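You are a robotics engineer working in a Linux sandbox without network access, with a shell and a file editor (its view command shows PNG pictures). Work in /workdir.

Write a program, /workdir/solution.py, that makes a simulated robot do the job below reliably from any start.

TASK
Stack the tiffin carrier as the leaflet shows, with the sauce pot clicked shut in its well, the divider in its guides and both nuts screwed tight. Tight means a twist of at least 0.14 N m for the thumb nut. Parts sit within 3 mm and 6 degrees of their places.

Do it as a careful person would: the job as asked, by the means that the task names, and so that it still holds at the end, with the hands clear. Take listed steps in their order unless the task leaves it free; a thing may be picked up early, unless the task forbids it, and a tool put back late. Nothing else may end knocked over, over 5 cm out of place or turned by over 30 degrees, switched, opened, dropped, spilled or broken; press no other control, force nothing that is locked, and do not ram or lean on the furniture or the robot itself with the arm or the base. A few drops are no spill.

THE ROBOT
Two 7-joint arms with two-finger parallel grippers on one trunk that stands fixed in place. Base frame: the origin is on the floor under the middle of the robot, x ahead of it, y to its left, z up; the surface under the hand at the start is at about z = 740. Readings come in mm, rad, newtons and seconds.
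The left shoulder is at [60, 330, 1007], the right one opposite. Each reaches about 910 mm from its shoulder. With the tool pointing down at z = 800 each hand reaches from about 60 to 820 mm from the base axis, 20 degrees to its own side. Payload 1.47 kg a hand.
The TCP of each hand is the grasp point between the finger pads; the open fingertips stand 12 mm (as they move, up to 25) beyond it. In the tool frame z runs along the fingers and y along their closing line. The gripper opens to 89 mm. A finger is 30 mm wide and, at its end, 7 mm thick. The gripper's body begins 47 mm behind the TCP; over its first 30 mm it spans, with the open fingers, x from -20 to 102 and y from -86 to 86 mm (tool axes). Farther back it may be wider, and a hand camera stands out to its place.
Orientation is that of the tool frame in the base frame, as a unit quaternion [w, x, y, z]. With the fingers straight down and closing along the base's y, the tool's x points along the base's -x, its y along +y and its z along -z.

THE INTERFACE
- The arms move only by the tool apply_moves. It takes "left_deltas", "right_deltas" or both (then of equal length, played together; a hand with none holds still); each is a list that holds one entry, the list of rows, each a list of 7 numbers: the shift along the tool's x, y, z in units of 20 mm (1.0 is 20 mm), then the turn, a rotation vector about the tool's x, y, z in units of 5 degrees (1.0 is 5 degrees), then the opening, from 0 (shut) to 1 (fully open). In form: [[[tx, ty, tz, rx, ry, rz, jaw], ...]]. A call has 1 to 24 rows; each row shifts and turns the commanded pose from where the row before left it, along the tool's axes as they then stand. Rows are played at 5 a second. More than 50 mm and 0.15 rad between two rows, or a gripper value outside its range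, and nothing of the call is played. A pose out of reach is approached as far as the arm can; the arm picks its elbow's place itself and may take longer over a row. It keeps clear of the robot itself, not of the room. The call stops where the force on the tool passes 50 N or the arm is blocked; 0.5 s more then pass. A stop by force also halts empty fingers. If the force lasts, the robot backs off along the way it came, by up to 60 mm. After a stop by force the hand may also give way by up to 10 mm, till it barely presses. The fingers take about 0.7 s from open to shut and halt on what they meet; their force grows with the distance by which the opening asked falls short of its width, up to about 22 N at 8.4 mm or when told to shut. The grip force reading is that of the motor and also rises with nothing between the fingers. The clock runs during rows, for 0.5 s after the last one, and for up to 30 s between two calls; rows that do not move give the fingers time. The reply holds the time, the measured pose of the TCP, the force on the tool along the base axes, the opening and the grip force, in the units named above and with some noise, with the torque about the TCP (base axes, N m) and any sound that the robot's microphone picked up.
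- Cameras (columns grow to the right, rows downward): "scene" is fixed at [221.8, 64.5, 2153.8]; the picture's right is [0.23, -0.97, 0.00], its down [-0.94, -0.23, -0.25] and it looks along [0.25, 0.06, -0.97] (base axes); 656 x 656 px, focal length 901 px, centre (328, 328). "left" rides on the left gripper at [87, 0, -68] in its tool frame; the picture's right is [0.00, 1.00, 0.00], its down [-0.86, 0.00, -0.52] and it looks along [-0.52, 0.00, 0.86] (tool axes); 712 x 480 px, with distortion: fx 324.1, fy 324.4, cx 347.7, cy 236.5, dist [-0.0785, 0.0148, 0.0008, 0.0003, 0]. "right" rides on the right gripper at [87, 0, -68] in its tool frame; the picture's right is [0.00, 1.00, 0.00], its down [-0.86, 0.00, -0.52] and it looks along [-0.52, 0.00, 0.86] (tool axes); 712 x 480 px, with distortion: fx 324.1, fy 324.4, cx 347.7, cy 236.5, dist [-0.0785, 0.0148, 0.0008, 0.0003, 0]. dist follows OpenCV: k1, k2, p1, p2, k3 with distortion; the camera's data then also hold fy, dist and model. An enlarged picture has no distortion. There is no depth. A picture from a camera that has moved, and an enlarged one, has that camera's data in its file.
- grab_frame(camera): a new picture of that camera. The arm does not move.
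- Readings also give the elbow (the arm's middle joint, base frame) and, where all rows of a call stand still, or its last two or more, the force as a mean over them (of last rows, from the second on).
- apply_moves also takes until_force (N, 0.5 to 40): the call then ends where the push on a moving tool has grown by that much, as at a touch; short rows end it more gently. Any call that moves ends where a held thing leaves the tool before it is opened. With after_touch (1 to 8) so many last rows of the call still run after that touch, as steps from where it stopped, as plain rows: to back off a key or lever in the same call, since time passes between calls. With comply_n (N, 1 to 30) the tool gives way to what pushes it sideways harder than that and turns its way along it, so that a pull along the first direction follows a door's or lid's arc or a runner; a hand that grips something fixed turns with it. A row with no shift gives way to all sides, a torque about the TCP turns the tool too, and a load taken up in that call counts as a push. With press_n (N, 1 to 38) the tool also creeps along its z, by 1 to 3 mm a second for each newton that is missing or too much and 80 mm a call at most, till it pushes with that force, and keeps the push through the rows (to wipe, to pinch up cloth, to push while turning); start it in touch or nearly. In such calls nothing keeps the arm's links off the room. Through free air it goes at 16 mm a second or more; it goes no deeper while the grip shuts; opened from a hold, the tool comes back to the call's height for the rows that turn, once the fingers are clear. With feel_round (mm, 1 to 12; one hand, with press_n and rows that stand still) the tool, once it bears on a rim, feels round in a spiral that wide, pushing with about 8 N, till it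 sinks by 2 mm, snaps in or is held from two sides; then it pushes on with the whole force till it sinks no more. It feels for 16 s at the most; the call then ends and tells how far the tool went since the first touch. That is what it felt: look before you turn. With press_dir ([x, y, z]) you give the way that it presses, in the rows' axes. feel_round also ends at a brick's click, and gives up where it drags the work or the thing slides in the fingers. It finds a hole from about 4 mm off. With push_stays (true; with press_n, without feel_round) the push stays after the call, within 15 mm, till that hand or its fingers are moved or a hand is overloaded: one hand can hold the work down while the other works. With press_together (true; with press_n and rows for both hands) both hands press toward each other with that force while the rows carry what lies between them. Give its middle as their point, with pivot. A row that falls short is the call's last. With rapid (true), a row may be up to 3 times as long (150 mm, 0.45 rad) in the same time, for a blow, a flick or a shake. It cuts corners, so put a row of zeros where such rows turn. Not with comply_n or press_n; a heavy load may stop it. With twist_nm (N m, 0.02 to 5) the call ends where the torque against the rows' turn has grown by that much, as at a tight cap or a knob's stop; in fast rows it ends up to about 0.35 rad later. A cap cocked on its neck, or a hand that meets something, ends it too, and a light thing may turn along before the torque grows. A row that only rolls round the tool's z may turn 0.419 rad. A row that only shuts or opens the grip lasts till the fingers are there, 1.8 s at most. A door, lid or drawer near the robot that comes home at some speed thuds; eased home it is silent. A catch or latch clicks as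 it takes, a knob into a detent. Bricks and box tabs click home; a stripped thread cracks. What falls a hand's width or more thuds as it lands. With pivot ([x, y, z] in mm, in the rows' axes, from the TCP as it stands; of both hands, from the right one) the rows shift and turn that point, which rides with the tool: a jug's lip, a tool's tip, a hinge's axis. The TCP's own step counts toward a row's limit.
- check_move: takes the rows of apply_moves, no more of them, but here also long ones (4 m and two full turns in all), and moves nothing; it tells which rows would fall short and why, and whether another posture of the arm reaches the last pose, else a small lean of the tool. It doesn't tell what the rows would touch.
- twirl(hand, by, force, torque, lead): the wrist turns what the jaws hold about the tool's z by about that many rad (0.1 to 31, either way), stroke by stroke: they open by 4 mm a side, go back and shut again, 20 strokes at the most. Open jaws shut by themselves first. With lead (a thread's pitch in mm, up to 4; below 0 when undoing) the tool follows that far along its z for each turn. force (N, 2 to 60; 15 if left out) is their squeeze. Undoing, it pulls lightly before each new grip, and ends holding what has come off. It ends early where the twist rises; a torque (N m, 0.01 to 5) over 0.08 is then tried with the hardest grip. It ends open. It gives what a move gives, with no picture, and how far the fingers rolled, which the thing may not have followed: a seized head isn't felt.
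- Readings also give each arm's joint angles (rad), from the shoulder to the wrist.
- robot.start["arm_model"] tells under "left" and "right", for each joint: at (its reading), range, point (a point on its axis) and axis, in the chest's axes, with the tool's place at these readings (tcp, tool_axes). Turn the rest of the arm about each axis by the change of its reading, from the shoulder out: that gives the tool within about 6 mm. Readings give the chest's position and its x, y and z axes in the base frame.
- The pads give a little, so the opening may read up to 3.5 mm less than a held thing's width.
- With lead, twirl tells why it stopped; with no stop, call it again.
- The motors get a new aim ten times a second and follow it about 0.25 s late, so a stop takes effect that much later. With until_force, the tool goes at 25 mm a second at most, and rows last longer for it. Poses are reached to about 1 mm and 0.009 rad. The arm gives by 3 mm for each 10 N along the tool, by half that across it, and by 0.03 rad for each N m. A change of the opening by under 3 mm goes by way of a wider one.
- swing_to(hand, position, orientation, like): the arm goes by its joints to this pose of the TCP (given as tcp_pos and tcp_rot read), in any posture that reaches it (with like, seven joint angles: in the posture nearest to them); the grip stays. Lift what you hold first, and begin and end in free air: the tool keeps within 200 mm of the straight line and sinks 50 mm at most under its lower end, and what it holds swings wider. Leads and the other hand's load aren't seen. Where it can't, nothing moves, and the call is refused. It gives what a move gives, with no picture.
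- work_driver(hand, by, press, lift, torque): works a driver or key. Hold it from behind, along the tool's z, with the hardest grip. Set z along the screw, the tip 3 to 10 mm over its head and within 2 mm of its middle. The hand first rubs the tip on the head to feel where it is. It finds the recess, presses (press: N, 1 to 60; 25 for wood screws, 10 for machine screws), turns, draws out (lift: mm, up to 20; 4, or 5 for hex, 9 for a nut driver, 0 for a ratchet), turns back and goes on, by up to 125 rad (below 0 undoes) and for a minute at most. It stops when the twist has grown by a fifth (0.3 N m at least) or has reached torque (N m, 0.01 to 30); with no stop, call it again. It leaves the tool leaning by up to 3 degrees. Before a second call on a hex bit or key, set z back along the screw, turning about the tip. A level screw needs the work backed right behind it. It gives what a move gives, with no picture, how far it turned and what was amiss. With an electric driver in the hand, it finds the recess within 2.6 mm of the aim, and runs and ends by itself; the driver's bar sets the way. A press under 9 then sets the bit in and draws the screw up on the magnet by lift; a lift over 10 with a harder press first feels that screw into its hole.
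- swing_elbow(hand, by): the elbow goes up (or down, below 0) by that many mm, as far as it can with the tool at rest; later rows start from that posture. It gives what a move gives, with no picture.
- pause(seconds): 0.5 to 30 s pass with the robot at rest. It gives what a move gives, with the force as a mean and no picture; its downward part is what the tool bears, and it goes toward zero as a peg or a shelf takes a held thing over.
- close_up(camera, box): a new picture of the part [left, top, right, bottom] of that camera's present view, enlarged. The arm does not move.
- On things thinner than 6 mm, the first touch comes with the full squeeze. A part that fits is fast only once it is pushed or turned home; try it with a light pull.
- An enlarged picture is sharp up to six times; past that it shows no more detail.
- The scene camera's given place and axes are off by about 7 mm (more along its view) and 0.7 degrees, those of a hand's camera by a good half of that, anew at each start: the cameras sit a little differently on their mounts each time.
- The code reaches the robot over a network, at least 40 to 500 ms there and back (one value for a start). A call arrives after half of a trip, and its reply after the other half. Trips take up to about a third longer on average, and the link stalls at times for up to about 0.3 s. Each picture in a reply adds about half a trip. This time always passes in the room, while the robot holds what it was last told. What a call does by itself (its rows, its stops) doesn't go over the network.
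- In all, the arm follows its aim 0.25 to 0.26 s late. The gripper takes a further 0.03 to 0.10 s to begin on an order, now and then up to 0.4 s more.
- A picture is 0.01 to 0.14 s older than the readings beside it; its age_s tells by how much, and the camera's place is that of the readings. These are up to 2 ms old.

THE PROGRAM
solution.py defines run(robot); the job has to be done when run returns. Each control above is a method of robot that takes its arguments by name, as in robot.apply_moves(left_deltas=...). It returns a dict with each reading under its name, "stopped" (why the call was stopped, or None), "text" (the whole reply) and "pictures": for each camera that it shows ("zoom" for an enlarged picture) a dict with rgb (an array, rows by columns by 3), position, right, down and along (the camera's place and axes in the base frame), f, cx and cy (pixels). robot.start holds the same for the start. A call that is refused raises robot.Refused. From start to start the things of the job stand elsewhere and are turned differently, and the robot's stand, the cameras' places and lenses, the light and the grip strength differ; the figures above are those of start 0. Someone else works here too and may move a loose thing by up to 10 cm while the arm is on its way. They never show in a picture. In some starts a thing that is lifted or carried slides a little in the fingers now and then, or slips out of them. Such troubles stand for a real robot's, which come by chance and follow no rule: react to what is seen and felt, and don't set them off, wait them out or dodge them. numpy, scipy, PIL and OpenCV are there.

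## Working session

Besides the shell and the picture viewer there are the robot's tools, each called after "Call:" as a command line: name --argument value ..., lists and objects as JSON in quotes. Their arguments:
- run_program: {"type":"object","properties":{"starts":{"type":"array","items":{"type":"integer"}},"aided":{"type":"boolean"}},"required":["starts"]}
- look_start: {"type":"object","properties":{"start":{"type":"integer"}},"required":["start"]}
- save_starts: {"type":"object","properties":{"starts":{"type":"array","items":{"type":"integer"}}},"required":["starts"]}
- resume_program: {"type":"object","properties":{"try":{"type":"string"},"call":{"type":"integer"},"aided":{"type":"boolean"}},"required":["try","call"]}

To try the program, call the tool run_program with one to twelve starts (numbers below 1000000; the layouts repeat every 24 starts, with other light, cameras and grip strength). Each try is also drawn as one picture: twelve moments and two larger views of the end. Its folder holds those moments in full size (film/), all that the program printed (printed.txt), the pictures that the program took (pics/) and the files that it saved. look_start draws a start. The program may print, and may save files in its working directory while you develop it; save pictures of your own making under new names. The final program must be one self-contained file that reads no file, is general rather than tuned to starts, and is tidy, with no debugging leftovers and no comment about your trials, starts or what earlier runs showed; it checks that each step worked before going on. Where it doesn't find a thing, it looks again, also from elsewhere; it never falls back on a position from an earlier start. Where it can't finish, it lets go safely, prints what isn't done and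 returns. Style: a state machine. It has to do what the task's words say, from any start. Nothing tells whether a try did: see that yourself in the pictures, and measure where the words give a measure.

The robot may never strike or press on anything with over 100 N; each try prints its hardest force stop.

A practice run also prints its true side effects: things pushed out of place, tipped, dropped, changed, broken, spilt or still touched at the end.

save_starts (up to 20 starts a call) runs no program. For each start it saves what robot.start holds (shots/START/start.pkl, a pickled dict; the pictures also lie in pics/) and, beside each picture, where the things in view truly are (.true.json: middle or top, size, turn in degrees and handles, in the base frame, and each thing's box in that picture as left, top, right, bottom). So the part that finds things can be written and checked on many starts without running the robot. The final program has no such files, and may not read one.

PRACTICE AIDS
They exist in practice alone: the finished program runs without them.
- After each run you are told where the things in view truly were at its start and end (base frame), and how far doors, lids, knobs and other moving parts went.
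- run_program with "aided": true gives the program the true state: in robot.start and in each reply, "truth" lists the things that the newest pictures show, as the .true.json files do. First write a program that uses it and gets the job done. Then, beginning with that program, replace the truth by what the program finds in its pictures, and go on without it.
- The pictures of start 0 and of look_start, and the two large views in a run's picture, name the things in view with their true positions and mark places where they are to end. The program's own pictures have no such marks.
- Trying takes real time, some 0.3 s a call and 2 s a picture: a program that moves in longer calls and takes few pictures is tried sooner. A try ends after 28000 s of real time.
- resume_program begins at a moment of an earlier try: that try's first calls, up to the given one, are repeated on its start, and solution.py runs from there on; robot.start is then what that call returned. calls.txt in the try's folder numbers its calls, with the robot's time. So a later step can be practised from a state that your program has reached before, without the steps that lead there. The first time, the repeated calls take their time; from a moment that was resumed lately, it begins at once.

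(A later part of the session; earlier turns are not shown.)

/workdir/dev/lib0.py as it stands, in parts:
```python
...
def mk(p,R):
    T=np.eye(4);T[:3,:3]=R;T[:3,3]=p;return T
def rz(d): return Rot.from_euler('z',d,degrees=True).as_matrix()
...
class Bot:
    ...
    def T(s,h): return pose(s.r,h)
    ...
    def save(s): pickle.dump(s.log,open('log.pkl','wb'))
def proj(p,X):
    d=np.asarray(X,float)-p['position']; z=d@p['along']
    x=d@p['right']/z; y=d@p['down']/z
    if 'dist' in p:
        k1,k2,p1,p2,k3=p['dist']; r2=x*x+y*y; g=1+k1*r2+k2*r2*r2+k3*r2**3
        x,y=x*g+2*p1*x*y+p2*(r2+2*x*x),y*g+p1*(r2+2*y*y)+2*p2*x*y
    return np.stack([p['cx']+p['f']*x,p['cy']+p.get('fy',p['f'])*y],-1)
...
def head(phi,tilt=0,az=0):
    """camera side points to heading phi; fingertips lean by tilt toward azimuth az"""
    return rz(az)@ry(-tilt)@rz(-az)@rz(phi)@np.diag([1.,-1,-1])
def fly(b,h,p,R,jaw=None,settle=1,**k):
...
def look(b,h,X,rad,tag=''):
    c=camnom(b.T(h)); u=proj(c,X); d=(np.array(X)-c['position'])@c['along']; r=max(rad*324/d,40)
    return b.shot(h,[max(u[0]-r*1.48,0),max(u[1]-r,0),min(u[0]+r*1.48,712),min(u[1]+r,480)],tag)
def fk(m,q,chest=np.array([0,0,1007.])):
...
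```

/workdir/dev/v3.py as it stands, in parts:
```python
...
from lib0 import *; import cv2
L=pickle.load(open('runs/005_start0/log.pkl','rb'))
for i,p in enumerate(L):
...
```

View /tmp/m.png

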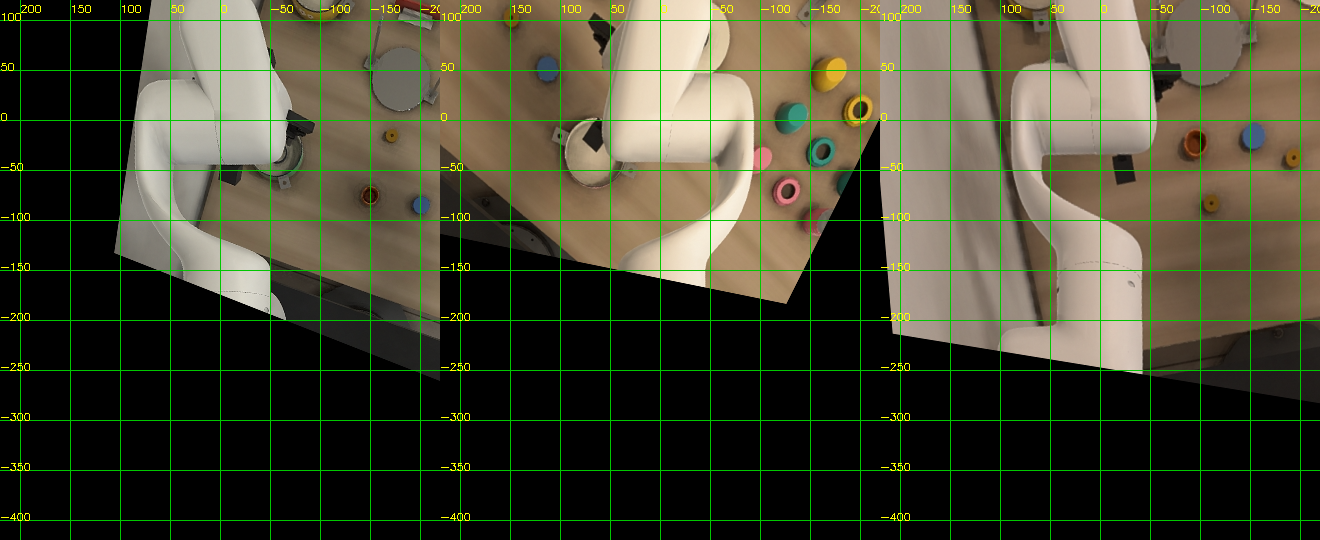

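```bash
cd /workdir; cat > dev/meas.py <<'E'
import sys; sys.path.insert(0,'dev')
from lib0 import *; import cv2
from scipy.optimize import least_squares
from scipy.ndimage import map_coordinates, gaussian_filter1d
def circ(c,r,n=40,a0=0,a1=360):
    a=np.radians(np.linspace(a0,a1,n,endpoint=False)); N=np.stack([np.cos(a),np.sin(a),0*a],1); return np.array(c)+r*N,np.stack([-np.sin(a),np.cos(a),0*a],1)
def line(a,b,n=8):
    a,b=np.array(a,float),np.array(b,float); t=(np.arange(n)+.5)/n; return a+t[:,None]*(b-a),np.tile((b-a)/np.linalg.norm(b-a),(n,1))
def cat(*e): return np.vstack([x[0] for x in e]),np.vstack([x[1] for x in e])
MOUNT=mk([87,0,-68],np.array([[0,1,0],[-0.857,0,-0.5155],[-0.5155,0,0.857]]).T)
def camT(p,src):
    if src=='cam': return mk(p['position'],np.array([p['right'],p['down'],p['along']]).T)
    return p['T'][p['cam']]@MOUNT
def dT(v): return mk(v[:3],Rot.from_rotvec(np.array(v[3:6])/100).as_matrix())
def pr(p,C,X,fs=0):
    d=(X-C[:3,3])@C[:3,:3]; return np.array([p['cx'],p['cy']])+p['f']*(1+fs/100)*d[:,:2]/d[:,2:]
def edges(p,uv,nr,R,pol=None):
    s=np.arange(-R-3,R+3.01,0.5); pts=uv[:,None]+s[None,:,None]*nr[:,None]
    im=p.setdefault('f32',p['rgb'].astype(np.float32))
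    pf=cv2.remap(im,pts[...,0].astype(np.float32),pts[...,1].astype(np.float32),cv2.INTER_CUBIC,borderMode=cv2.BORDER_REPLICATE)
    g=gaussian_filter1d(pf,1.6,axis=1,order=1)*2; G=np.linalg.norm(g,axis=2)
    if pol is not None: G=np.where(pol[:,None]==0,G,np.maximum(g.sum(2)*pol[:,None],0))
    W=G*np.exp(-0.5*(s/R)**2); W[:,:6]=0; W[:,-6:]=0
    pk=(G>=np.roll(G,1,1))&(G>=np.roll(G,-1,1)); k=np.argmax(W*pk,1).clip(1,len(s)-2); i=np.arange(len(k))
    a,b,c=G[i,k-1],G[i,k],G[i,k+1]; off=s[k]+0.5*0.5*(a-c)/np.minimum(a-2*b+c,-1e-6)
    ok=(b>2)&(k>5)&(uv[:,0]>R)&(uv[:,0]<711-R)&(uv[:,1]>R)&(uv[:,1]<480-R)
    return uv+off[:,None]*nr,ok
def solve(L,groups,src='cam',cal=None,free=True,show=None,Rs=(14,10,6,4,3,2.5),verbose=True,freef=False):
    # groups: list of (model fn, dict params, pose0 (x,y,z,yaw), view idx)
    names=[]; x=[]
    cams=sorted({L[i]['cam'] for g in groups for i in g[3]})
    cal=cal or {c:np.zeros(7) for c in cams}
    for c in cams: x+=list(cal[c])
    for g in groups: x+=list(g[2])+list(g[1].values())
    x=np.array(x,float); x0=x.copy(); prior=np.full(len(x),0.02)
    for k in range(len(cams)): prior[7*k:7*k+7]=0.05 if free else 1e3; prior[7*k+6]=0.05 if freef else 1e3
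    def pred(x):
        k=7*len(cams); out=[]
        for fn,par,p0,idx in groups:
            v=x[k:k+4]; d=dict(zip(par,x[k+4:k+4+len(par)])); k+=4+len(par); T=mk(v[:3],rz(v[3]))
            for i in idx:
                p=L[i]; j=7*cams.index(p['cam']); C=camT(p,src)@dT(x[j:j+6]); eye=np.linalg.inv(T)@C[:,3]
                m=fn(eye[:3],**d); P,t=m[0],m[1]; X=P@T[:3,:3].T+T[:3,3]
                uv=pr(p,C,X,x[j+6]); tt=pr(p,C,X+0.1*t@T[:3,:3].T,x[j+6])-uv; tt/=np.linalg.norm(tt,axis=1)[:,None]
                out.append((i,uv,np.stack([-tt[:,1],tt[:,0]],1),m[2] if len(m)>2 else None))
        return out
    for R in Rs:
        o=pred(x); ms=[edges(L[i],uv,nr,R,pol) for i,uv,nr,pol in o]
        def res(x): return np.concatenate([(((uv-m)*nr).sum(1))[ok] for (i,uv,nr,_),(m,ok) in zip(pred(x),ms)]+[(x-x0)*prior])
        s=least_squares(res,x,loss='cauchy',f_scale=R/6,max_nfev=8); x=s.x
    o=pred(x); k=7*len(cams)
    if verbose:
        for j,c in enumerate(cams): print(c,np.round(x[7*j:7*j+7],2))
        for fn,par,p0,idx in groups:
            print(fn.__name__,np.round(x[k:k+4],2),{a:round(float(b),2) for a,b in zip(par,x[k+4:])}); k+=4+len(par)
        print('med res',[(i,round(float(np.median(np.abs(((uv-m)*nr).sum(1)[ok]))),2)) for (i,uv,nr,_),(m,ok) in zip(o,ms)])
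    if show:
        ims=[]
        for (i,uv,nr,_),(m,ok) in zip(o,ms):
            if i not in show: continue
            im=np.zeros((480,712,3),np.uint8); a=L[i]['rgb']; im[:min(480,a.shape[0]),:a.shape[1]]=a[:480]
            for u,g in zip(uv,ok): cv2.circle(im,tuple(int(v) for v in np.round(u*8).clip(-1e5,1e5)),8,(0,255,0) if g else (255,0,0),-1,cv2.LINE_AA,3)
            ims.append(im)
        while len(ims)%2: ims.append(ims[0]*0)
        cv2.imwrite('/tmp/m.png',np.vstack([np.hstack(ims[i:i+2]) for i in range(0,len(ims),2)])[...,::-1])
    return {c:x[7*j:7*j+7] for j,c in enumerate(cams)}
def tin(eye,ri,ze,uh,rh,ue,w):
    e=[circ([0,0,0],ri,60)]
    for s in(1,-1): e+=[circ([s*uh,0,ze],rh,20),line([s*ue,-10,ze],[s*ue,10,ze]),line([s*62,w,ze],[s*78,w,ze]),line([s*62,-w,ze],[s*78,-w,ze])]
    P,t=cat(*e); pol=np.zeros(len(P)); pol[:60]=-1; return P,t,pol
TIN=dict(ri=55,ze=-4,uh=69,rh=4.3,ue=80,w=12)
if __name__=='__main__':
    L=pickle.load(open('runs/005_start0/log.pkl','rb'))
    for src in('cam','tcp'):
        print(src)
        solve(L,[(tin,TIN,[427,404,785,-100],[0,1,2,3]),(tin,TIN,[774,336,785,-87],[10,11,12,13]),(tin,TIN,[547,-111,785,-106],[20,21,22,23])],src,show=[0,11,20,22] if src=='cam' else None)
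E
time python3 dev/meas.py
```

```text
cam
left [ 4.78 -1.   -3.22 -0.62 -0.28  0.32  0.  ]
right [ 0.46  8.89 -8.01 -0.29  0.55 -0.73 -0.  ]
tin [425.97 403.73 784.43 -99.87] {'ri': 54.23, 'ze': -5.21, 'uh': 69.33, 'rh': 4.27, 'ue': 80.24, 'w': 11.03}
tin [773.31 335.56 784.39 -86.66] {'ri': 54.14, 'ze': -5.19, 'uh': 69.23, 'rh': 4.26, 'ue': 80.14, 'w': 10.95}
tin [ 545.97 -112.32  793.97 -105.76] {'ri': 53.53, 'ze': -5.21, 'uh': 68.55, 'rh': 4.28, 'ue': 79.3, 'w': 10.87}
med res [(0, 0.2), (1, 0.14), (2, 0.19), (3, 0.17), (10, 0.13), (11, 0.23), (12, 0.28), (13, 0.17), (20, 0.2), (21, 0.18), (22, 0.12), (23, 0.12)]
tcp
left [ 4.86 -0.03 -4.78 -1.25 -0.38  0.48  0.  ]
right [-0.86 -1.09  5.55 -0.54  1.23 -1.63 -0.  ]
tin [ 426.67  404.19  787.11 -100.04] {'ri': 54.13, 'ze': -5.19, 'uh': 69.2, 'rh': 4.28, 'ue': 80.06, 'w': 11.02}
tin [772.13 335.76 788.02 -86.78] {'ri': 53.75, 'ze': -4.99, 'uh': 68.63, 'rh': 4.23, 'ue': 79.5, 'w': 10.91}
tin [ 546.32 -111.22  773.25 -105.22] {'ri': 54.64, 'ze': -5.25, 'uh': 69.93, 'rh': 4.35, 'ue': 80.95, 'w': 11.1}
med res [(0, 0.22), (1, 0.16), (2, 0.23), (3, 0.15), (10, 0.16), (11, 0.17), (12, 0.8), (13, 0.35), (20, 0.21), (21, 0.29), (22, 0.13), (23, 0.17)]
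real	0m24.627s
user	0m30.189s
sys	0m0.424s
```

```bash
cd /workdir; cat >> dev/lib0.py <<'E'
def ik(m,T,q0,elbow_y=None,n=200):
    q=np.array(q0,float)
    for _ in range(n):
        P,A,F=fk(m,q); e=np.r_[T[:3,3]-F[:3,3],200*Rot.from_matrix(T[:3,:3]@F[:3,:3].T).as_rotvec()]
        J=np.vstack([np.cross(A,F[:3,3]-P).T,200*A.T])
        if elbow_y is not None:
            Je=np.cross(A,P[3]-P)[:,1]*(np.arange(7)<3); J=np.vstack([J,0.3*Je]); e=np.r_[e,0.3*(elbow_y-P[3][1])]
        dq=J.T@np.linalg.solve(J@J.T+25*np.eye(len(e)),e); q+=dq*min(1,0.2/np.abs(dq).max())
        if np.abs(e).max()<0.01: break
    return q
def quat(R): x,y,z,w=Rot.from_matrix(R).as_quat(); return [float(w),float(x),float(y),float(z)]
E
cat dev/lib0.py > solution.py; cat >> solution.py <<'E'
def run(robot):
    import sys; sys.stdout=open('out.txt','w',buffering=1)
    b=Bot(robot); h='left'; m=robot.start['arm_model']
    def st(tag): print(tag,b.r['t'],b.r['stopped'],b.r[h+'_tcp_pos'],b.r[h+'_tcp_rot'],b.r[h+'_joint angles'],b.r[h+'_elbow'])
    fly(b,'right',[330,-450,1050],head(120))
    T=b.T(h); q=ik(m[h],T,b.r[h+'_joint angles'],150); print(q); st('a')
    b.r=robot.swing_to(hand=h,position=list(T[:3,3]),orientation=quat(T[:3,:3]),like=list(q)); st('swing_to'); print(b.r['text'][:300])
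    b.r=robot.swing_elbow(hand=h,by=25); st('elbow up')
    b.r=robot.swing_elbow(hand=h,by=-25); st('elbow down')
    def views(tag,X,rad,vs,h):
        X=np.array(X,float)
        for phi,dz,off,tilt,az in vs:
            R=head(phi,tilt,az); p=X+np.array([0,0,dz])+R[:,0]*off; p[:2]-=R[:2,2]*dz
            fly(b,h,p,R); T0=b.T(h)
            if h=='left' and b.r['left_elbow'][1]>240:
                b.r=robot.swing_elbow(hand=h,by=-25); st('elbow down'); T0=b.T(h)
            b.r=robot.pause(seconds=1); T1=b.T(h); pic=look(b,h,X,rad,tag); pic['q']=b.r[h+'_joint angles']
            b.r=robot.pause(seconds=0.5); T2=b.T(h); R=T2[:3,:3]
            F=fk(m[h],b.r[h+'_joint angles'])[2]
            print('   settle',np.round(T1[:3,3]-T0[:3,3],1),np.round(T2[:3,3]-T1[:3,3],1),'cam',np.round(R.T@(pic['position']-T2[:3,3]),2),np.round(R.T@pic['along'],4),'fk',np.round(F[:3,3]-T2[:3,3],1))
    V=[(150,150,0,0,0),(150,150,20,20,0),(90,150,0,0,0),(90,150,30,20,90),(30,100,40,0,0),(30,200,0,15,-60),(-40,150,0,0,0),(-90,120,30,0,0),(-90,150,0,20,-60),(-150,200,0,0,0)]
    fly(b,h,[430,100,1050],head(150))
    views('pink',[547,-111,775],95,[(a-42,d,o,t,z-42) for a,d,o,t,z in V],h)
    fly(b,h,[400,100,1050],head(-150))
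    fly(b,h,[350,250,1050],head(-150))
    views('pink',[547,-111,775],95,[(a+20,d,o,t,z) for a,d,o,t,z in V],'right')
    b.save()
E
```

```text
(no output)
```

Call:
run_program --starts '[0]'

```text
start 0: the program ran to its end; ended at 138 s after 91 calls; force stops 0; side effects: none; picture: runs/006_start0/film.png
truly, at the start (base frame, mm): tiffin frame middle [605.0, 175.0, 832.0], turned -86.0 degrees; green tiffin tin middle [427.0, 404.0, 762.0], turned -100.0 degrees; yellow tiffin tin middle [774.0, 336.0, 762.0], turned -87.0 degrees; pink tiffin tin middle [547.0, -111.0, 762.0], turned -106.0 degrees; divider middle [715.0, 97.0, 761.0], turned -91.0 degrees; sauce pot middle [785.0, 88.0, 752.0], turned -12.0 degrees; tiffin lid middle [715.0, -46.0, 752.0], turned -97.0 degrees; tiffin handle middle [766.0, -169.0, 761.0], turned 16.0 degrees; sauce pot stopper middle [471.0, 110.0, 747.0], turned 154.0 degrees; thumb nut middle [534.0, 293.0, 748.0], turned -172.0 degrees; thumb nut middle [596.0, 349.0, 748.0], turned -76.0 degrees; pink hood middle [560.0, -255.0, 763.0], turned -90.0 degrees; teal hood middle [645.0, -255.0, 763.0], turned -90.0 degrees; divider holder middle [715.0, 97.0, 748.0], turned -91.0 degrees; pink collar middle [560.0, -340.0, 749.0], turned -90.0 degrees; yellow hood middle [730.0, -255.0, 763.0], turned -90.0 degrees
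truly, at the end (base frame, mm): tiffin frame middle [605.0, 175.0, 832.0], turned -86.0 degrees; green tiffin tin middle [427.0, 404.0, 762.0], turned -100.0 degrees; yellow tiffin tin middle [774.0, 336.0, 762.0], turned -87.0 degrees; pink tiffin tin middle [547.0, -111.0, 762.0], turned -106.0 degrees; divider middle [715.0, 97.0, 761.0], turned -91.0 degrees; sauce pot middle [785.0, 88.0, 752.0], turned -12.0 degrees; tiffin lid middle [715.0, -46.0, 752.0], turned -97.0 degrees; tiffin handle middle [766.0, -169.0, 761.0], turned 16.0 degrees; sauce pot stopper middle [471.0, 110.0, 747.0], turned 154.0 degrees; thumb nut middle [534.0, 293.0, 748.0], turned -172.0 degrees; thumb nut middle [596.0, 349.0, 748.0], turned -76.0 degrees; pink hood middle [560.0, -255.0, 763.0], turned -90.0 degrees; teal hood middle [645.0, -255.0, 763.0], turned -90.0 degrees; yellow hood middle [730.0, -255.0, 763.0], turned -90.0 degrees; pink collar middle [560.0, -340.0, 749.0], turned -90.0 degrees; teal collar middle [645.0, -340.0, 749.0], turned -90.0 degrees
```

```bash
cd /workdir; sed 's/  */ /g' runs/006_start0/out.txt | grep -v -E "^(left_|right_|t:)" | sed -E 's/^fly (left|right) (\[[^]]*\]).*(err \[[^]]*\]).*(E \[[^]]*\]).*/\1 \2 \3 \4/' | cut -c1-190 | head -48; cat > dev/m2.py <<'E'
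import sys; sys.path.insert(0,'dev')
from meas import *
L=pickle.load(open('runs/006_start0/log.pkl','rb'))
for src in('cam','tcp'):
    print(src)
    solve(L,[(tin,TIN,[547,-111,785,-106],list(range(10))),(tin,TIN,[547,-111,785,-106],list(range(10,20)))],src,Rs=(20,14,10,6,4,3,2.5),freef=True)
E
python3 dev/m2.py
```

```text
right [ 330 -450 1050] err [-0.4 0.1 -0.6] E [ -88. -356. 1266.]
[-1.36235367 -0.74259021 0.93277576 2.17760569 0.57668096 1.48148223
 2.50351591]
a 2.9 None [429.9, 368.0, 1031.4] [0.0, 0.0, 1.0, 0.0] [-1.058, -0.539, 0.766, 2.199, 0.374, 1.365, 2.695] [34.2, 206.0, 1280.0]
swing_to 4.1 None [430.2, 367.6, 1031.6] [-0.001, 0.0, 1.0, 0.0] [-1.335, -0.717, 0.923, 2.178, 0.555, 1.468, 2.524] [60.3, 153.7, 1250.9]
righ
elbow up 5.3 None [430.0, 367.8, 1031.4] [-0.001, 0.001, 1.0, 0.0] [-1.124, -0.571, 0.81, 2.194, 0.41, 1.384, 2.66] [39.7, 197.6, 1274.0]
elbow down 6.5 None [429.9, 367.7, 1031.7] [-0.001, 0.0, 1.0, 0.0] [-1.326, -0.71, 0.918, 2.18, 0.546, 1.463, 2.531] [60.3, 158.8, 1248.2]
left [ 430 100 1050] err [0.1 0.7 0.5] E [ 75. 339. 1302.]
left [ 547. -111. 925.] err [-1.2 -0.2 2.2] E [ 194. 129. 1180.]
 settle [-0.2 0. -0.2] [0. 0. 0.] cam [ 86.52 -0.4 -68.1 ] [-0.5161 -0.0013 0.8566] fk [-0.4 -0.3 -0. ]
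left [503.5 -58.3 919.1] err [-1.3 1. -0.8] E [ 108. 204. 1272.]
 settle [0.4 0. 0. ] [0. 0. 0.] cam [ 86.35 -0.18 -68.39] [-0.5166 -0.0012 0.8562] fk [ 0. -0.1 0.4]
left [ 547. -111. 925.] err [ 0.3 -1. -0.7] E [ 200. 138. 1186.]
 settle [0. 0.1 0.3] [ 0. -0.1 0. ] cam [ 8.587e+01 5.000e-02 -6.830e+01] [-5.170e-01 -3.000e-04 8.559e-01] fk [ 0.1 -0.5 1. ]
left [ 531.5 -128.2 935.3] err [-0.7 -0.6 0.3] E [ 173. 105. 1172.]
 settle [0. 0. 0.] [ 0. 0. -0.1] cam [ 85.98 0.22 -68.58] [-0.5164 -0.0021 0.8564] fk [ 0.5 -0.1 0.9]
left [ 586.1 -119.3 875. ] err [ 0.6 -0.6 1. ] E [ 250. 142. 1135.]
 settle [0. 0. 0.2] [-0.1 0. 0. ] cam [ 86.01 0.41 -67.97] [-5.183e-01 -3.000e-04 8.552e-01] fk [-0.4 -0.1 -0.8]
left [557.8 -60.4 975. ] err [-1. 0.3 -1.7] E [ 200. 210. 1242.]
 settle [ 0.1 -0.2 0.1] [0. 0. 0.] cam [ 86.5 0.21 -68.09] [-5.182e-01 -1.000e-04 8.552e-01] fk [0.5 0.3 0.2]
left [ 547. -111. 925.] err [ 1.9 -0.4 1.1] E [ 225. 165. 1194.]
 settle [0. 0.1 0.3] [0. 0. 0.] cam [ 86.85 0.56 -67.86] [-0.5178 0.0013 0.8555] fk [-0.1 -0.1 0.4]
left [ 526.9 -133.3 895. ] err [-0.7 0.4 -0.6] E [ 227. 168. 1190.]
 settle [0.1 0.1 0.1] [0. 0. 0.] cam [ 87.14 0.25 -68. ] [-0.5163 0.0017 0.8564] fk [-0.5 -0.1 -0.5]
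left [557.7 -60.8 925. ] err [ 0.7 -1.2 0.9] E [ 226. 244. 1239.]
elbow down 71.8 None [558.4, -61.5, 925.6] [-0.099, -0.401, 0.9, -0.141] [-0.072, 0.654, 0.841, 1.557, -0.19, 0.965, -1.587] [268.3, 305.3, 1219.1]
 settle [-0.1 -0.1 -0.3] [0. 0. 0.] cam [ 86.8 -0.09 -68.05] [-0.515 0.0023 0.8571] fk [-0.5 -0.4 0.3]
left [ 547. -111. 975.] err [-0.7 1.4 0.5] E [ 277. 218. 1176.]
 settle [ 0. 0.1 -0.1] [0. 0. 0.] cam [ 86.95 -0.32 -67.92] [-5.167e-01 5.000e-04 8.562e-01] fk [0.8 0.5 0.5]
left [ 400 100 1050] err [ 0.8 -1.6 -0.4] E [ 12. 272. 1293.]
left [ 350 250 1050] err [0.3 1.4 0.7] E [ -78. 264. 1262.]
right [ 547. -111. 925.] err [1.5 2.1 3.8] E [ 170. -277. 1278.]
 settle [-0.1 -0.3 0.1] [0. 0. 0.] cam [ 86.55 -1.41 -67.62] [-0.5151 0.0012 0.8571] fk [-0. -0.4 -0.9]
right [ 477.2 -107.5 918.3] err [ 0. -2.1 -0.5] E [ 79. -321. 1305.]
 settle [0.3 0.1 0.1] [0. 0. 0.] cam [ 86.88 -1.03 -67.9 ] [-5.144e-01 1.000e-04 8.576e-01] fk [-0. -0.4 -0.5]
right [ 547. -111. 925.] err [-1.9 0.2 -0.2] E [ 171. -275. 1276.]
 settle [-0.1 0.1 0.1] [-0.1 0. 0. ] cam [ 85.49 -0.8 -67.53] [-5.159e-01 -4.000e-04 8.566e-01] fk [ 0.2 -0.5 -0.3]
right [ 536.7 -135.8 934.6] err [ 0.8 -1. -0.1] E [ 143. -308. 1292.]
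 settle [-0.2 0.4 0.3] [0. 0. 0.] cam [ 85.71 -0.66 -67.92] [-0.5169 -0.0015 0.8561] fk [-0.5 0.5 -0.3]
right [572.7 -80.4 875. ] err [ 0.2 0.4 -0.9] E [ 201. -242. 1253.]
 settle [-0.2 -0.1 0.1] [ 0. -0.1 0. ] cam [ 85.68 0.43 -67.59] [-5.184e-01 -8.000e-04 8.551e-01] fk [-0.1 -0.6 -0.1]
right [521.1 -66.2 975. ] err [0.7 1.7 1.5] E [ 146. -255. 1282.]
 settle [ 0.1 0.1 -0.1] [0. 0. 0.] cam [ 85.31 0.18 -67.44] [-5.165e-01 -3.000e-04 8.564e-01] fk [ 0. -0.1 0.5]
right [ 547. -111. 925.] err [-0.2 -2.1 -1.6] E [ 163. -261. 1275.]
 settle [ 0. -0.2 -0.1] [0. 0. 0.] cam [ 86.67 1.06 -67.34] [-0.5181 0.0012 0.8553] fk [-0.2 0.2 -0.6]
right [ 557.3 -139.2 895. ] err [-0.8 0.8 1.3] E [ 170. -254. 1272.]
 settle [ 0. -0.1 0.1] [0. 0. 0.] cam [ 87.42 0.94 -67.46] [-0.5182 0.0013 0.8553] fk [0.3 0.1 0.5]
cam
left [ 4.44 -0.64 -2.21 -0.61 -0.18  0.42 -0.41]
right [ 0.85  4.24 -2.56 -0.27  0.33 -0.4   0.31]
tin [ 545.86 -111.47  784.95 -106.16] {'ri': 54.05, 'ze': -5.0, 'uh': 69.09, 'rh': 4.27, 'ue': 79.97, 'w': 10.94}
tin [ 545.77 -112.29  784.13 -105.98] {'ri': 54.06, 'ze': -5.19, 'uh': 69.17, 'rh': 4.36, 'ue': 80.04, 'w': 10.9}
med res [(0, 0.24), (1, 0.32), (2, 0.27), (3, 0.16), (4, 0.2), (5, 0.36), (6, 0.17), (7, 0.35), (8, 0.19), (9, 0.2), (10, 0.15), (11, 0.28), (12, 0.19), (13, 0.24), (14, 0.24), (15, 0.36), (16, 0.25), (17, 0.24), (18, 0.32), (19, 0.41)]
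tcp
left [ 4.99 -0.26 -1.99 -0.72 -0.34  0.21 -0.41]
right [ 0.41  4.69 -1.8  -0.55  0.61 -0.73 -0.48]
tin [ 546.61 -111.29  784.52 -106.12] {'ri': 54.14, 'ze': -5.13, 'uh': 69.22, 'rh': 4.28, 'ue': 80.14, 'w': 10.98}
tin [ 546.56 -111.27  785.18 -105.78] {'ri': 54.24, 'ze': -5.18, 'uh': 69.39, 'rh': 4.37, 'ue': 80.31, 'w': 10.92}
med res [(0, 0.4), (1, 0.31), (2, 0.51), (3, 0.22), (4, 0.17), (5, 0.31), (6, 0.21), (7, 0.25), (8, 0.3), (9, 0.56), (10, 0.32), (11, 0.14), (12, 0.21), (13, 0.37), (14, 0.28), (15, 0.31), (16, 0.16), (17, 0.1), (18, 0.47), (19, 0.36)]
```

```bash
cd /workdir; cat > dev/m3.py <<'E'
import sys; sys.path.insert(0,'dev')
from meas import *
import meas
L6=pickle.load(open('runs/006_start0/log.pkl','rb'))
def tinf(eye,ri,ze,rh): return tin(eye,ri,ze,69,rh,80,11)
TF=dict(ri=54,ze=-5,rh=4.3)
cal=solve(L6,[(tinf,TF,[547,-111,785,-106],list(range(20)))],'tcp',Rs=(20,10,5,3,2.5),freef=True)
pickle.dump(cal,open('dev/cal0.pkl','wb'))
E
python3 dev/m3.py
cat > dev/m4.py <<'E'
import sys; sys.path.insert(0,'dev')
from meas import *
L=pickle.load(open('runs/005_start0/log.pkl','rb')); cal=pickle.load(open('dev/cal0.pkl','rb'))
def side(eye,c,r,z0,z1,n=8):
    d=eye[:2]-c[:2]; D=np.linalg.norm(d); a=np.arctan2(d[1],d[0]); b=np.arccos(min(r/D,1))
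    return cat(*[line([c[0]+r*np.cos(a+s*b),c[1]+r*np.sin(a+s*b),z0],[c[0]+r*np.cos(a+s*b),c[1]+r*np.sin(a+s*b),z1],n) for s in(1,-1)])
def near(eye,r,z,half=70,n=20,far=False):
    a=np.degrees(np.arctan2(eye[1],eye[0]))+(180 if far else 0); return circ([0,0,z],r,n,a-half,a+half)
O=np.zeros(3)
def frame(eye,r,up,rp,zb,ub,wb):
    e=[circ(O,r,20,20,160),circ(O,r,20,200,340)]
    for s in(1,-1): e+=[side(eye,np.array([s*up,0]),rp,30,140,15),line([s*ub,-10,zb],[s*ub,10,zb]),line([s*63,wb,zb],[s*78,wb,zb]),line([s*63,-wb,zb],[s*78,-wb,zb])]
    return cat(*e)
def nut(eye,r,rh,zh): return cat(circ(O,r,40),circ(O,rh,16),near(eye,r,zh,50))
def stopper(eye,r,zc,zh): return cat(near(eye,r,0,70,far=True),near(eye,r,zh,60),side(eye,O,r,-2,-6,3))
def pot(eye,r,ri,zh): return cat(circ(O,r,40),circ(O,ri,40),near(eye,r,zh,50))
def lid(eye,r,rk,zk): return cat(near(eye,r,0,100,40,far=True),near(eye,rk,zk,100,20,far=True))
def well(eye,ro,ri): return cat(circ(O,ro,40),near(eye,ri,0,50))
def handle(eye,uh,rh,ue,w,zg,ug,wg):
    e=[]
    for s in(1,-1): e+=[circ([s*uh,0,0],rh,20),line([s*ue,-10,0],[s*ue,10,0]),line([s*45,w,0],[s*78,w,0]),line([s*45,-w,0],[s*78,-w,0]),line([s*ug,-8,zg],[s*ug,8,zg]),line([-28,s*wg,zg-2],[28,s*wg,zg-2])]
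    return cat(*e)
k=dict(src='tcp',cal=cal,free=False)
solve(L,[(frame,dict(r=60,up=69,rp=3,zb=2,ub=81,wb=12),[605,175,747,-86],[4,5,6,7,8,9])],Rs=(6,4,3,2),**k)
solve(L,[(nut,dict(r=12.5,rh=3.3,zh=-10),[534,293,757,0],[14,15,16])],**k)
solve(L,[(stopper,dict(r=18,zc=0,zh=-8),[471,110,754,0],[17,18,19])],**k)
solve(L,[(pot,dict(r=18,ri=16,zh=-25),[785,88,765,0],[32,33])],**k)
solve(L,[(lid,dict(r=56,rk=16,zk=16),[715,-46,748,0],[24,25,26])],**k)
solve(L,[(well,dict(ro=22,ri=19),[426.7,404.2,752,0],[0,1,2,3])],Rs=(6,4,3,2),**k)
solve(L,[(handle,dict(uh=69,rh=4.3,ue=81,w=12,zg=40,ug=33,wg=9),[766,-169,743,16],[27,28,29])],Rs=(6,4,3,2),**k)
E
python3 dev/m4.py | grep -v -E "^(left|right)"
```

```text
left [ 4.64  0.2  -2.35 -0.57 -0.19  0.09 -0.17]
right [ 1.2   4.82 -1.18 -0.38  0.24 -0.43 -0.22]
tinf [ 546.59 -111.26  784.74 -106.02] {'ri': 54.05, 'ze': -5.12, 'rh': 4.3}
med res [(0, 0.44), (1, 0.32), (2, 0.54), (3, 0.28), (4, 0.26), (5, 0.27), (6, 0.23), (7, 0.22), (8, 0.4), (9, 0.52), (10, 0.3), (11, 0.27), (12, 0.26), (13, 0.38), (14, 0.38), (15, 0.54), (16, 0.21), (17, 0.18), (18, 0.48), (19, 0.29)]
frame [605.22 174.82 745.62 -85.46] {'r': 59.76, 'up': 69.13, 'rp': 2.87, 'zb': 0.7, 'ub': 81.3, 'wb': 12.82}
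med res [(4, 0.43), (5, 0.32), (6, 0.21), (7, 0.38), (8, 0.22), (9, 0.24)]
nut [533.82 293.45 757.23   2.52] {'r': 12.46, 'rh': 3.36, 'zh': -10.01}
med res [(14, 0.09), (15, 1.7), (16, 0.64)]
stopper [4.7064e+02 1.0979e+02 7.5409e+02 1.0000e-02] {'r': 17.98, 'zc': 0.0, 'zh': -7.75}
med res [(17, 0.24), (18, 1.13), (19, 0.33)]
pot [ 7.8635e+02  8.8700e+01  7.6339e+02 -4.0000e-01] {'r': 17.3, 'ri': 17.28, 'zh': -28.05}
med res [(32, 0.76), (33, 0.98)]
lid [ 7.1509e+02 -4.6180e+01  7.4608e+02  2.0000e-02] {'r': 55.94, 'rk': 16.73, 'zk': 17.47}
med res [(24, 0.09), (25, 0.13), (26, 0.28)]
well [426.67 404.15 751.14   1.  ] {'ro': 21.79, 'ri': 19.39}
med res [(0, 0.09), (1, 0.15), (2, 0.09), (3, 0.62)]
handle [ 766.24 -169.41  743.76   15.62] {'uh': 68.83, 'rh': 4.08, 'ue': 80.66, 'w': 11.93, 'zg': 37.03, 'ug': 32.93, 'wg': 9.1}
med res [(27, 0.44), (28, 0.32), (29, 0.33)]
```

```bash
cd /workdir; cat > dev/m5.py <<'E'
import sys; sys.path.insert(0,'dev')
from meas import *
import meas
L6=pickle.load(open('runs/006_start0/log.pkl','rb'))
for h,idx in(('left',range(10)),('right',range(10,20))):
    def res(x):
        o=[]
        for i in idx:
            p=L6[i]; T=p['T'][h]@MOUNT@dT(x[:6]); C=camT(p,'cam'); E=Rot.from_rotvec(x[9:12]/100).as_matrix()
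            o.append(np.r_[C[:3,3]-T[:3,3]-x[6:9],1000*Rot.from_matrix(C[:3,:3]@(E@T[:3,:3]).T).as_rotvec()])
        return np.array(o).ravel()
    s=least_squares(lambda x:np.r_[res(x),0.01*x],np.zeros(12)); print(h,np.round(s.x,2)); print(np.round(res(s.x).reshape(-1,6).T,2))
    x=s.x
    for i in idx:
        p=L6[i]; E=Rot.from_rotvec(x[9:12]/100).as_matrix().T
        p['position']=p['position']-x[6:9]
        for k in('right','down','along'): p[k]=E@p[k]
def tinf(eye,ri,ze,rh): return tin(eye,ri,ze,69,rh,80,11)
cal=solve(L6,[(tinf,dict(ri=54,ze=-5,rh=4.3),[547,-111,785,-106],list(range(20)))],'cam',Rs=(20,10,5,3,2.5),freef=True)
E
python3 dev/m5.py
```

```text
left [ 0.1   0.63 -0.13 -0.16  0.03 -0.14 -0.37 -0.34 -0.32  0.06  0.15 -0.05]
[[-0.11  0.17 -0.11  0.08 -0.31  0.3  -0.05 -0.15  0.3  -0.13]
 [ 0.18  0.07 -0.23 -0.17  0.14  0.15 -0.05 -0.01 -0.11  0.02]
 [-0.02  0.29  0.18  0.17 -0.14  0.02 -0.26 -0.12  0.07 -0.19]
 [-0.35 -0.36  0.32  1.32  0.16 -0.27  0.34  0.2  -1.14 -0.21]
 [ 0.65 -0.78 -0.16 -0.21  0.05 -0.25  0.78  0.17  1.29 -1.54]
 [ 0.69 -1.02  1.75 -0.52 -0.08 -0.96 -1.39  0.26  1.05  0.22]]
right [ 0.03  0.38  0.23 -0.16  0.01  0.02 -0.46 -1.12 -0.42  0.03  0.17  0.1 ]
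[[ 0.22  0.02 -0.06  0.1   0.2  -0.17  0.21 -0.11 -0.24 -0.17]
 [-0.3   0.14 -0.16  0.18  0.09 -0.04  0.12  0.    0.17 -0.2 ]
 [ 0.04  0.16 -0.03 -0.01  0.01  0.03 -0.23 -0.12  0.35 -0.19]
 [ 1.14 -0.33  0.2  -1.36 -1.44  1.03  0.05  0.84 -1.18  1.05]
 [-0.01  1.12 -0.09  0.12 -0.22  0.32 -0.2  -0.17 -0.48 -0.41]
 [-0.64 -0.44  0.29  1.35 -1.75  1.7   0.95 -0.47 -0.89 -0.08]]
left [ 4.22 -0.65 -2.61 -0.55 -0.1   0.4  -0.07]
right [ 1.17  4.75 -2.66 -0.15  0.23 -0.31  0.25]
tinf [ 546.62 -111.27  785.   -106.11] {'ri': 54.02, 'ze': -5.06, 'rh': 4.3}
med res [(0, 0.23), (1, 0.46), (2, 0.35), (3, 0.32), (4, 0.24), (5, 0.31), (6, 0.21), (7, 0.49), (8, 0.26), (9, 0.21), (10, 0.16), (11, 0.24), (12, 0.21), (13, 0.27), (14, 0.39), (15, 0.36), (16, 0.3), (17, 0.2), (18, 0.52), (19, 0.43)]
```

```bash
cd /workdir; cat > dev/col.py <<'E'
import sys; sys.path.insert(0,'dev')
from lib0 import *; import cv2, collections
import matplotlib; matplotlib.use('Agg')
E
python3 dev/col.py 2>&1 | tail -1
cat > dev/col.py <<'E'
import sys; sys.path.insert(0,'dev')
from lib0 import *; import cv2, collections
def feat(rgb,tab):
    l=np.log(rgb+4.)-np.log(tab+4.); return np.stack([l[...,0]-l[...,1],l[...,2]-l[...,1],l[...,1]],-1)
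S=collections.defaultdict(list); tabs=[]
im2=np.full((900,900,3),255,np.uint8)
for s in range(24):
    d=pickle.load(open(f'shots/{s}/start.pkl','rb'))
    for c in('scene','left','right'):
        p=d['pictures'][c]; rgb=cv2.GaussianBlur(p['rgb'].astype(np.float32),(0,0),0.7)
        X=np.stack(np.meshgrid(np.arange(330,820,10.),np.arange(-200,480,10.),[740.]),-1).reshape(-1,3); uv=proj(p,X); z=(X-p['position'])@p['along']
        ok=(z>50)&(uv[:,0]>0)&(uv[:,0]<rgb.shape[1]-1)&(uv[:,1]>0)&(uv[:,1]<(655 if c=='scene' else 285))
        if ok.sum()<200: continue
        v=rgb[uv[ok,1].astype(int),uv[ok,0].astype(int)]; f=feat(v,np.ones(3)*100); m=np.median(f[(f[:,0]>0.08)&(f[:,0]<0.5)&(f[:,1]<-0.08)&(f[:,1]>-0.5)],0)
        w=np.hypot(f[:,0]-m[0],f[:,1]-m[1])<0.06; tab=np.median(v[w],0); tabs.append(np.r_[feat(tab,np.ones(3)*100),w.mean()])
        f=feat(v,tab)[w]; S['table_sd'].append(f.std(0))
        for t in json.load(open(f'shots/{s}/pics/000_{c}.true.json'))['things']:
            if 'box' not in t: continue
            b=t['box']; n=t['name']; 
            if b[2]-b[0]<8 or b[3]-b[1]<8: continue
            F=feat(rgb[b[1]:b[3],b[0]:b[2]],tab).reshape(-1,3); ch=np.hypot(F[:,0],F[:,1])
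            if n in('sauce pot','sauce pot stopper','thumb nut','yellow hood','pink hood','teal hood'): S[n].append(np.median(F[ch>np.percentile(ch,55)],0))
            elif n=='divider': S[n].append(np.median(F[F[:,0]>np.percentile(F[:,0],85)],0))
            elif n=='tiffin handle': S['wood'].append(np.median(F[F[:,0]>np.percentile(F[:,0],94)],0)); S['bar'].append(np.median(F[F[:,1]>np.percentile(F[:,1],88)],0))
            elif n=='tiffin lid': S['lid'].append(np.median(F[F[:,2]>np.percentile(F[:,2],55)],0)); S['knob'].append(np.median(F[F[:,1]>np.percentile(F[:,1],95)],0))
            elif n=='tiffin frame':
                u=proj(p,[*t['centre'][:2],746]).astype(int)
                if 0<u[0]<rgb.shape[1] and 0<u[1]<rgb.shape[0]: S['frame'].append(feat(rgb[u[1],u[0]],tab))
            elif 'tin' in n:
                k={'g':-F[:,0],'y':-F[:,1],'p':F[:,0]}[n[0]]; S[n].append(np.median(F[k>np.percentile(k,97)],0)); S['inside'].append(np.median(F[F[:,2]>np.percentile(F[:,2],60)],0))
np.set_printoptions(precision=2,suppress=True,linewidth=200)
print('table',np.percentile(tabs,[0,10,50,90,100],axis=0).T)
for k,v in S.items(): print(f'{k:18s}',len(v),*np.percentile(v,[5,25,50,75,95],axis=0).T)
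E
python3 dev/col.py
```

```text
ModuleNotFoundError: No module named 'matplotlib'Traceback (most recent call last):
  File "/workdir/dev/col.py", line 30, in <module>
    k={'g':-F[:,0],'y':-F[:,1],'p':F[:,0]}[n[0]]; S[n].append(np.median(F[k>np.percentile(k,97)],0)); S['inside'].append(np.median(F[F[:,2]>np.percentile(F[:,2],60)],0))
                                                                            ~~~~~~~~~~~~~^^^^^^
    return _quantile_unchecked(
        a, q, axis, out, overwrite_input, method, keepdims, weights)
    return _ureduce(a,
                    func=_quantile_ureduce_func,
    ...<5 lines>...
                    overwrite_input=overwrite_input,
                    method=method)
    r = func(a, **kwargs)
    result = _quantile(arr,
                       quantiles=q,
    ...<2 lines>...
                       out=out,
                       weights=wgt)
    slices_having_nans = np.isnan(arr[-1, ...])
                                  ~~~^^^^^^^^^
IndexError: index -1 is out of bounds for axis 0 with size 0
```

```bash
cd /workdir; sed -i 's/F=feat(rgb\[b\[1\]:b\[3\],b\[0\]:b\[2\]\],tab).reshape(-1,3); ch=np.hypot(F\[:,0\],F\[:,1\])/F=feat(rgb[max(b[1],0):b[3],max(b[0],0):b[2]],tab).reshape(-1,3); ch=np.hypot(F[:,0],F[:,1])\n            if len(F)<50: continue/; s/np.percentile(v,\[5/np.nanpercentile(v,[5/' dev/col.py; python3 dev/col.py 2>&1 | grep -v -i warn
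```

```text
table [[ 0.14  0.17  0.2   0.24  0.28]
 [-0.33 -0.29 -0.26 -0.22 -0.17]
 [-0.27 -0.15 -0.01  0.16  0.32]
 [ 0.6   0.65  0.76  0.81  0.87]]
table_sd           72 [0.01 0.01 0.01 0.01 0.01] [0.02 0.02 0.02 0.02 0.02] [0.12 0.15 0.16 0.17 0.19]
frame              69 [-0.13 -0.12 -0.11 -0.11 -0.1 ] [0.13 0.14 0.15 0.16 0.18] [-0.1  -0.03 -0.01  0.04  0.18]
green tiffin tin   67 [-0.63 -0.59 -0.48 -0.37 -0.15] [-0.16 -0.14 -0.12 -0.04  0.15] [-0.44 -0.23 -0.16 -0.09  0.02]
inside             206 [-0.13 -0.1  -0.09 -0.08 -0.03] [0.02 0.07 0.08 0.09 0.12] [-0.07  0.07  0.14  0.23  0.36]
yellow tiffin tin  69 [0.04 0.06 0.08 0.08 0.09] [-0.95 -0.92 -0.89 -0.77 -0.47] [-0.41 -0.18 -0.1  -0.    0.07]
pink tiffin tin    70 [0.02 0.18 0.3  0.37 0.4 ] [0.   0.12 0.16 0.19 0.24] [-1.08 -0.84 -0.63 -0.48 -0.24]
divider            70 [0.45 0.59 0.75 0.81 0.85] [-0.09 -0.04 -0.01  0.02  0.05] [-1.16 -1.05 -0.92 -0.77 -0.58]
sauce pot          67 [0.49 0.53 0.57 0.63 0.72] [-0.96 -0.89 -0.79 -0.69 -0.55] [-1.55 -1.26 -0.98 -0.87 -0.72]
lid                72 [-0.12 -0.11 -0.11 -0.11 -0.1 ] [0.1  0.1  0.11 0.11 0.12] [0.42 0.5  0.53 0.56 0.59]
knob               72 [-0.32 -0.3  -0.29 -0.28 -0.17] [0.24 0.37 0.39 0.4  0.41] [-0.83 -0.78 -0.73 -0.67 -0.5 ]
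wood               71 [0.14 0.24 0.26 0.27 0.28] [-0.24 -0.22 -0.19 -0.17 -0.08] [-1.09 -0.91 -0.53 -0.48 -0.4 ]
bar                71 [-0.19 -0.13 -0.12 -0.11 -0.1 ] [0.15 0.15 0.17 0.18 0.24] [-0.39 -0.24 -0.07  0.05  0.21]
sauce pot stopper  66 [-0.56 -0.55 -0.53 -0.51 -0.48] [0.56 0.58 0.59 0.6  0.6 ] [-0.33 -0.22 -0.15 -0.1  -0.03]
thumb nut          137 [0.12 0.14 0.14 0.15 0.2 ] [-1.03 -0.99 -0.95 -0.93 -0.81] [-0.55 -0.33 -0.26 -0.19 -0.03]
teal hood          46 [-1.1  -1.05 -1.   -0.83 -0.12] [0.07 0.11 0.14 0.15 0.15] [-0.56 -0.29 -0.01  0.24  0.29]
yellow hood        34 [0.05 0.08 0.09 0.1  0.11] [-1.1  -1.02 -0.97 -0.95 -0.76] [-0.51 -0.17 -0.1  -0.01  0.29]
pink hood          41 [0.18 0.4  0.42 0.43 0.43] [0.16 0.26 0.29 0.3  0.32] [-0.55 -0.44 -0.37 -0.22  0.16]
```

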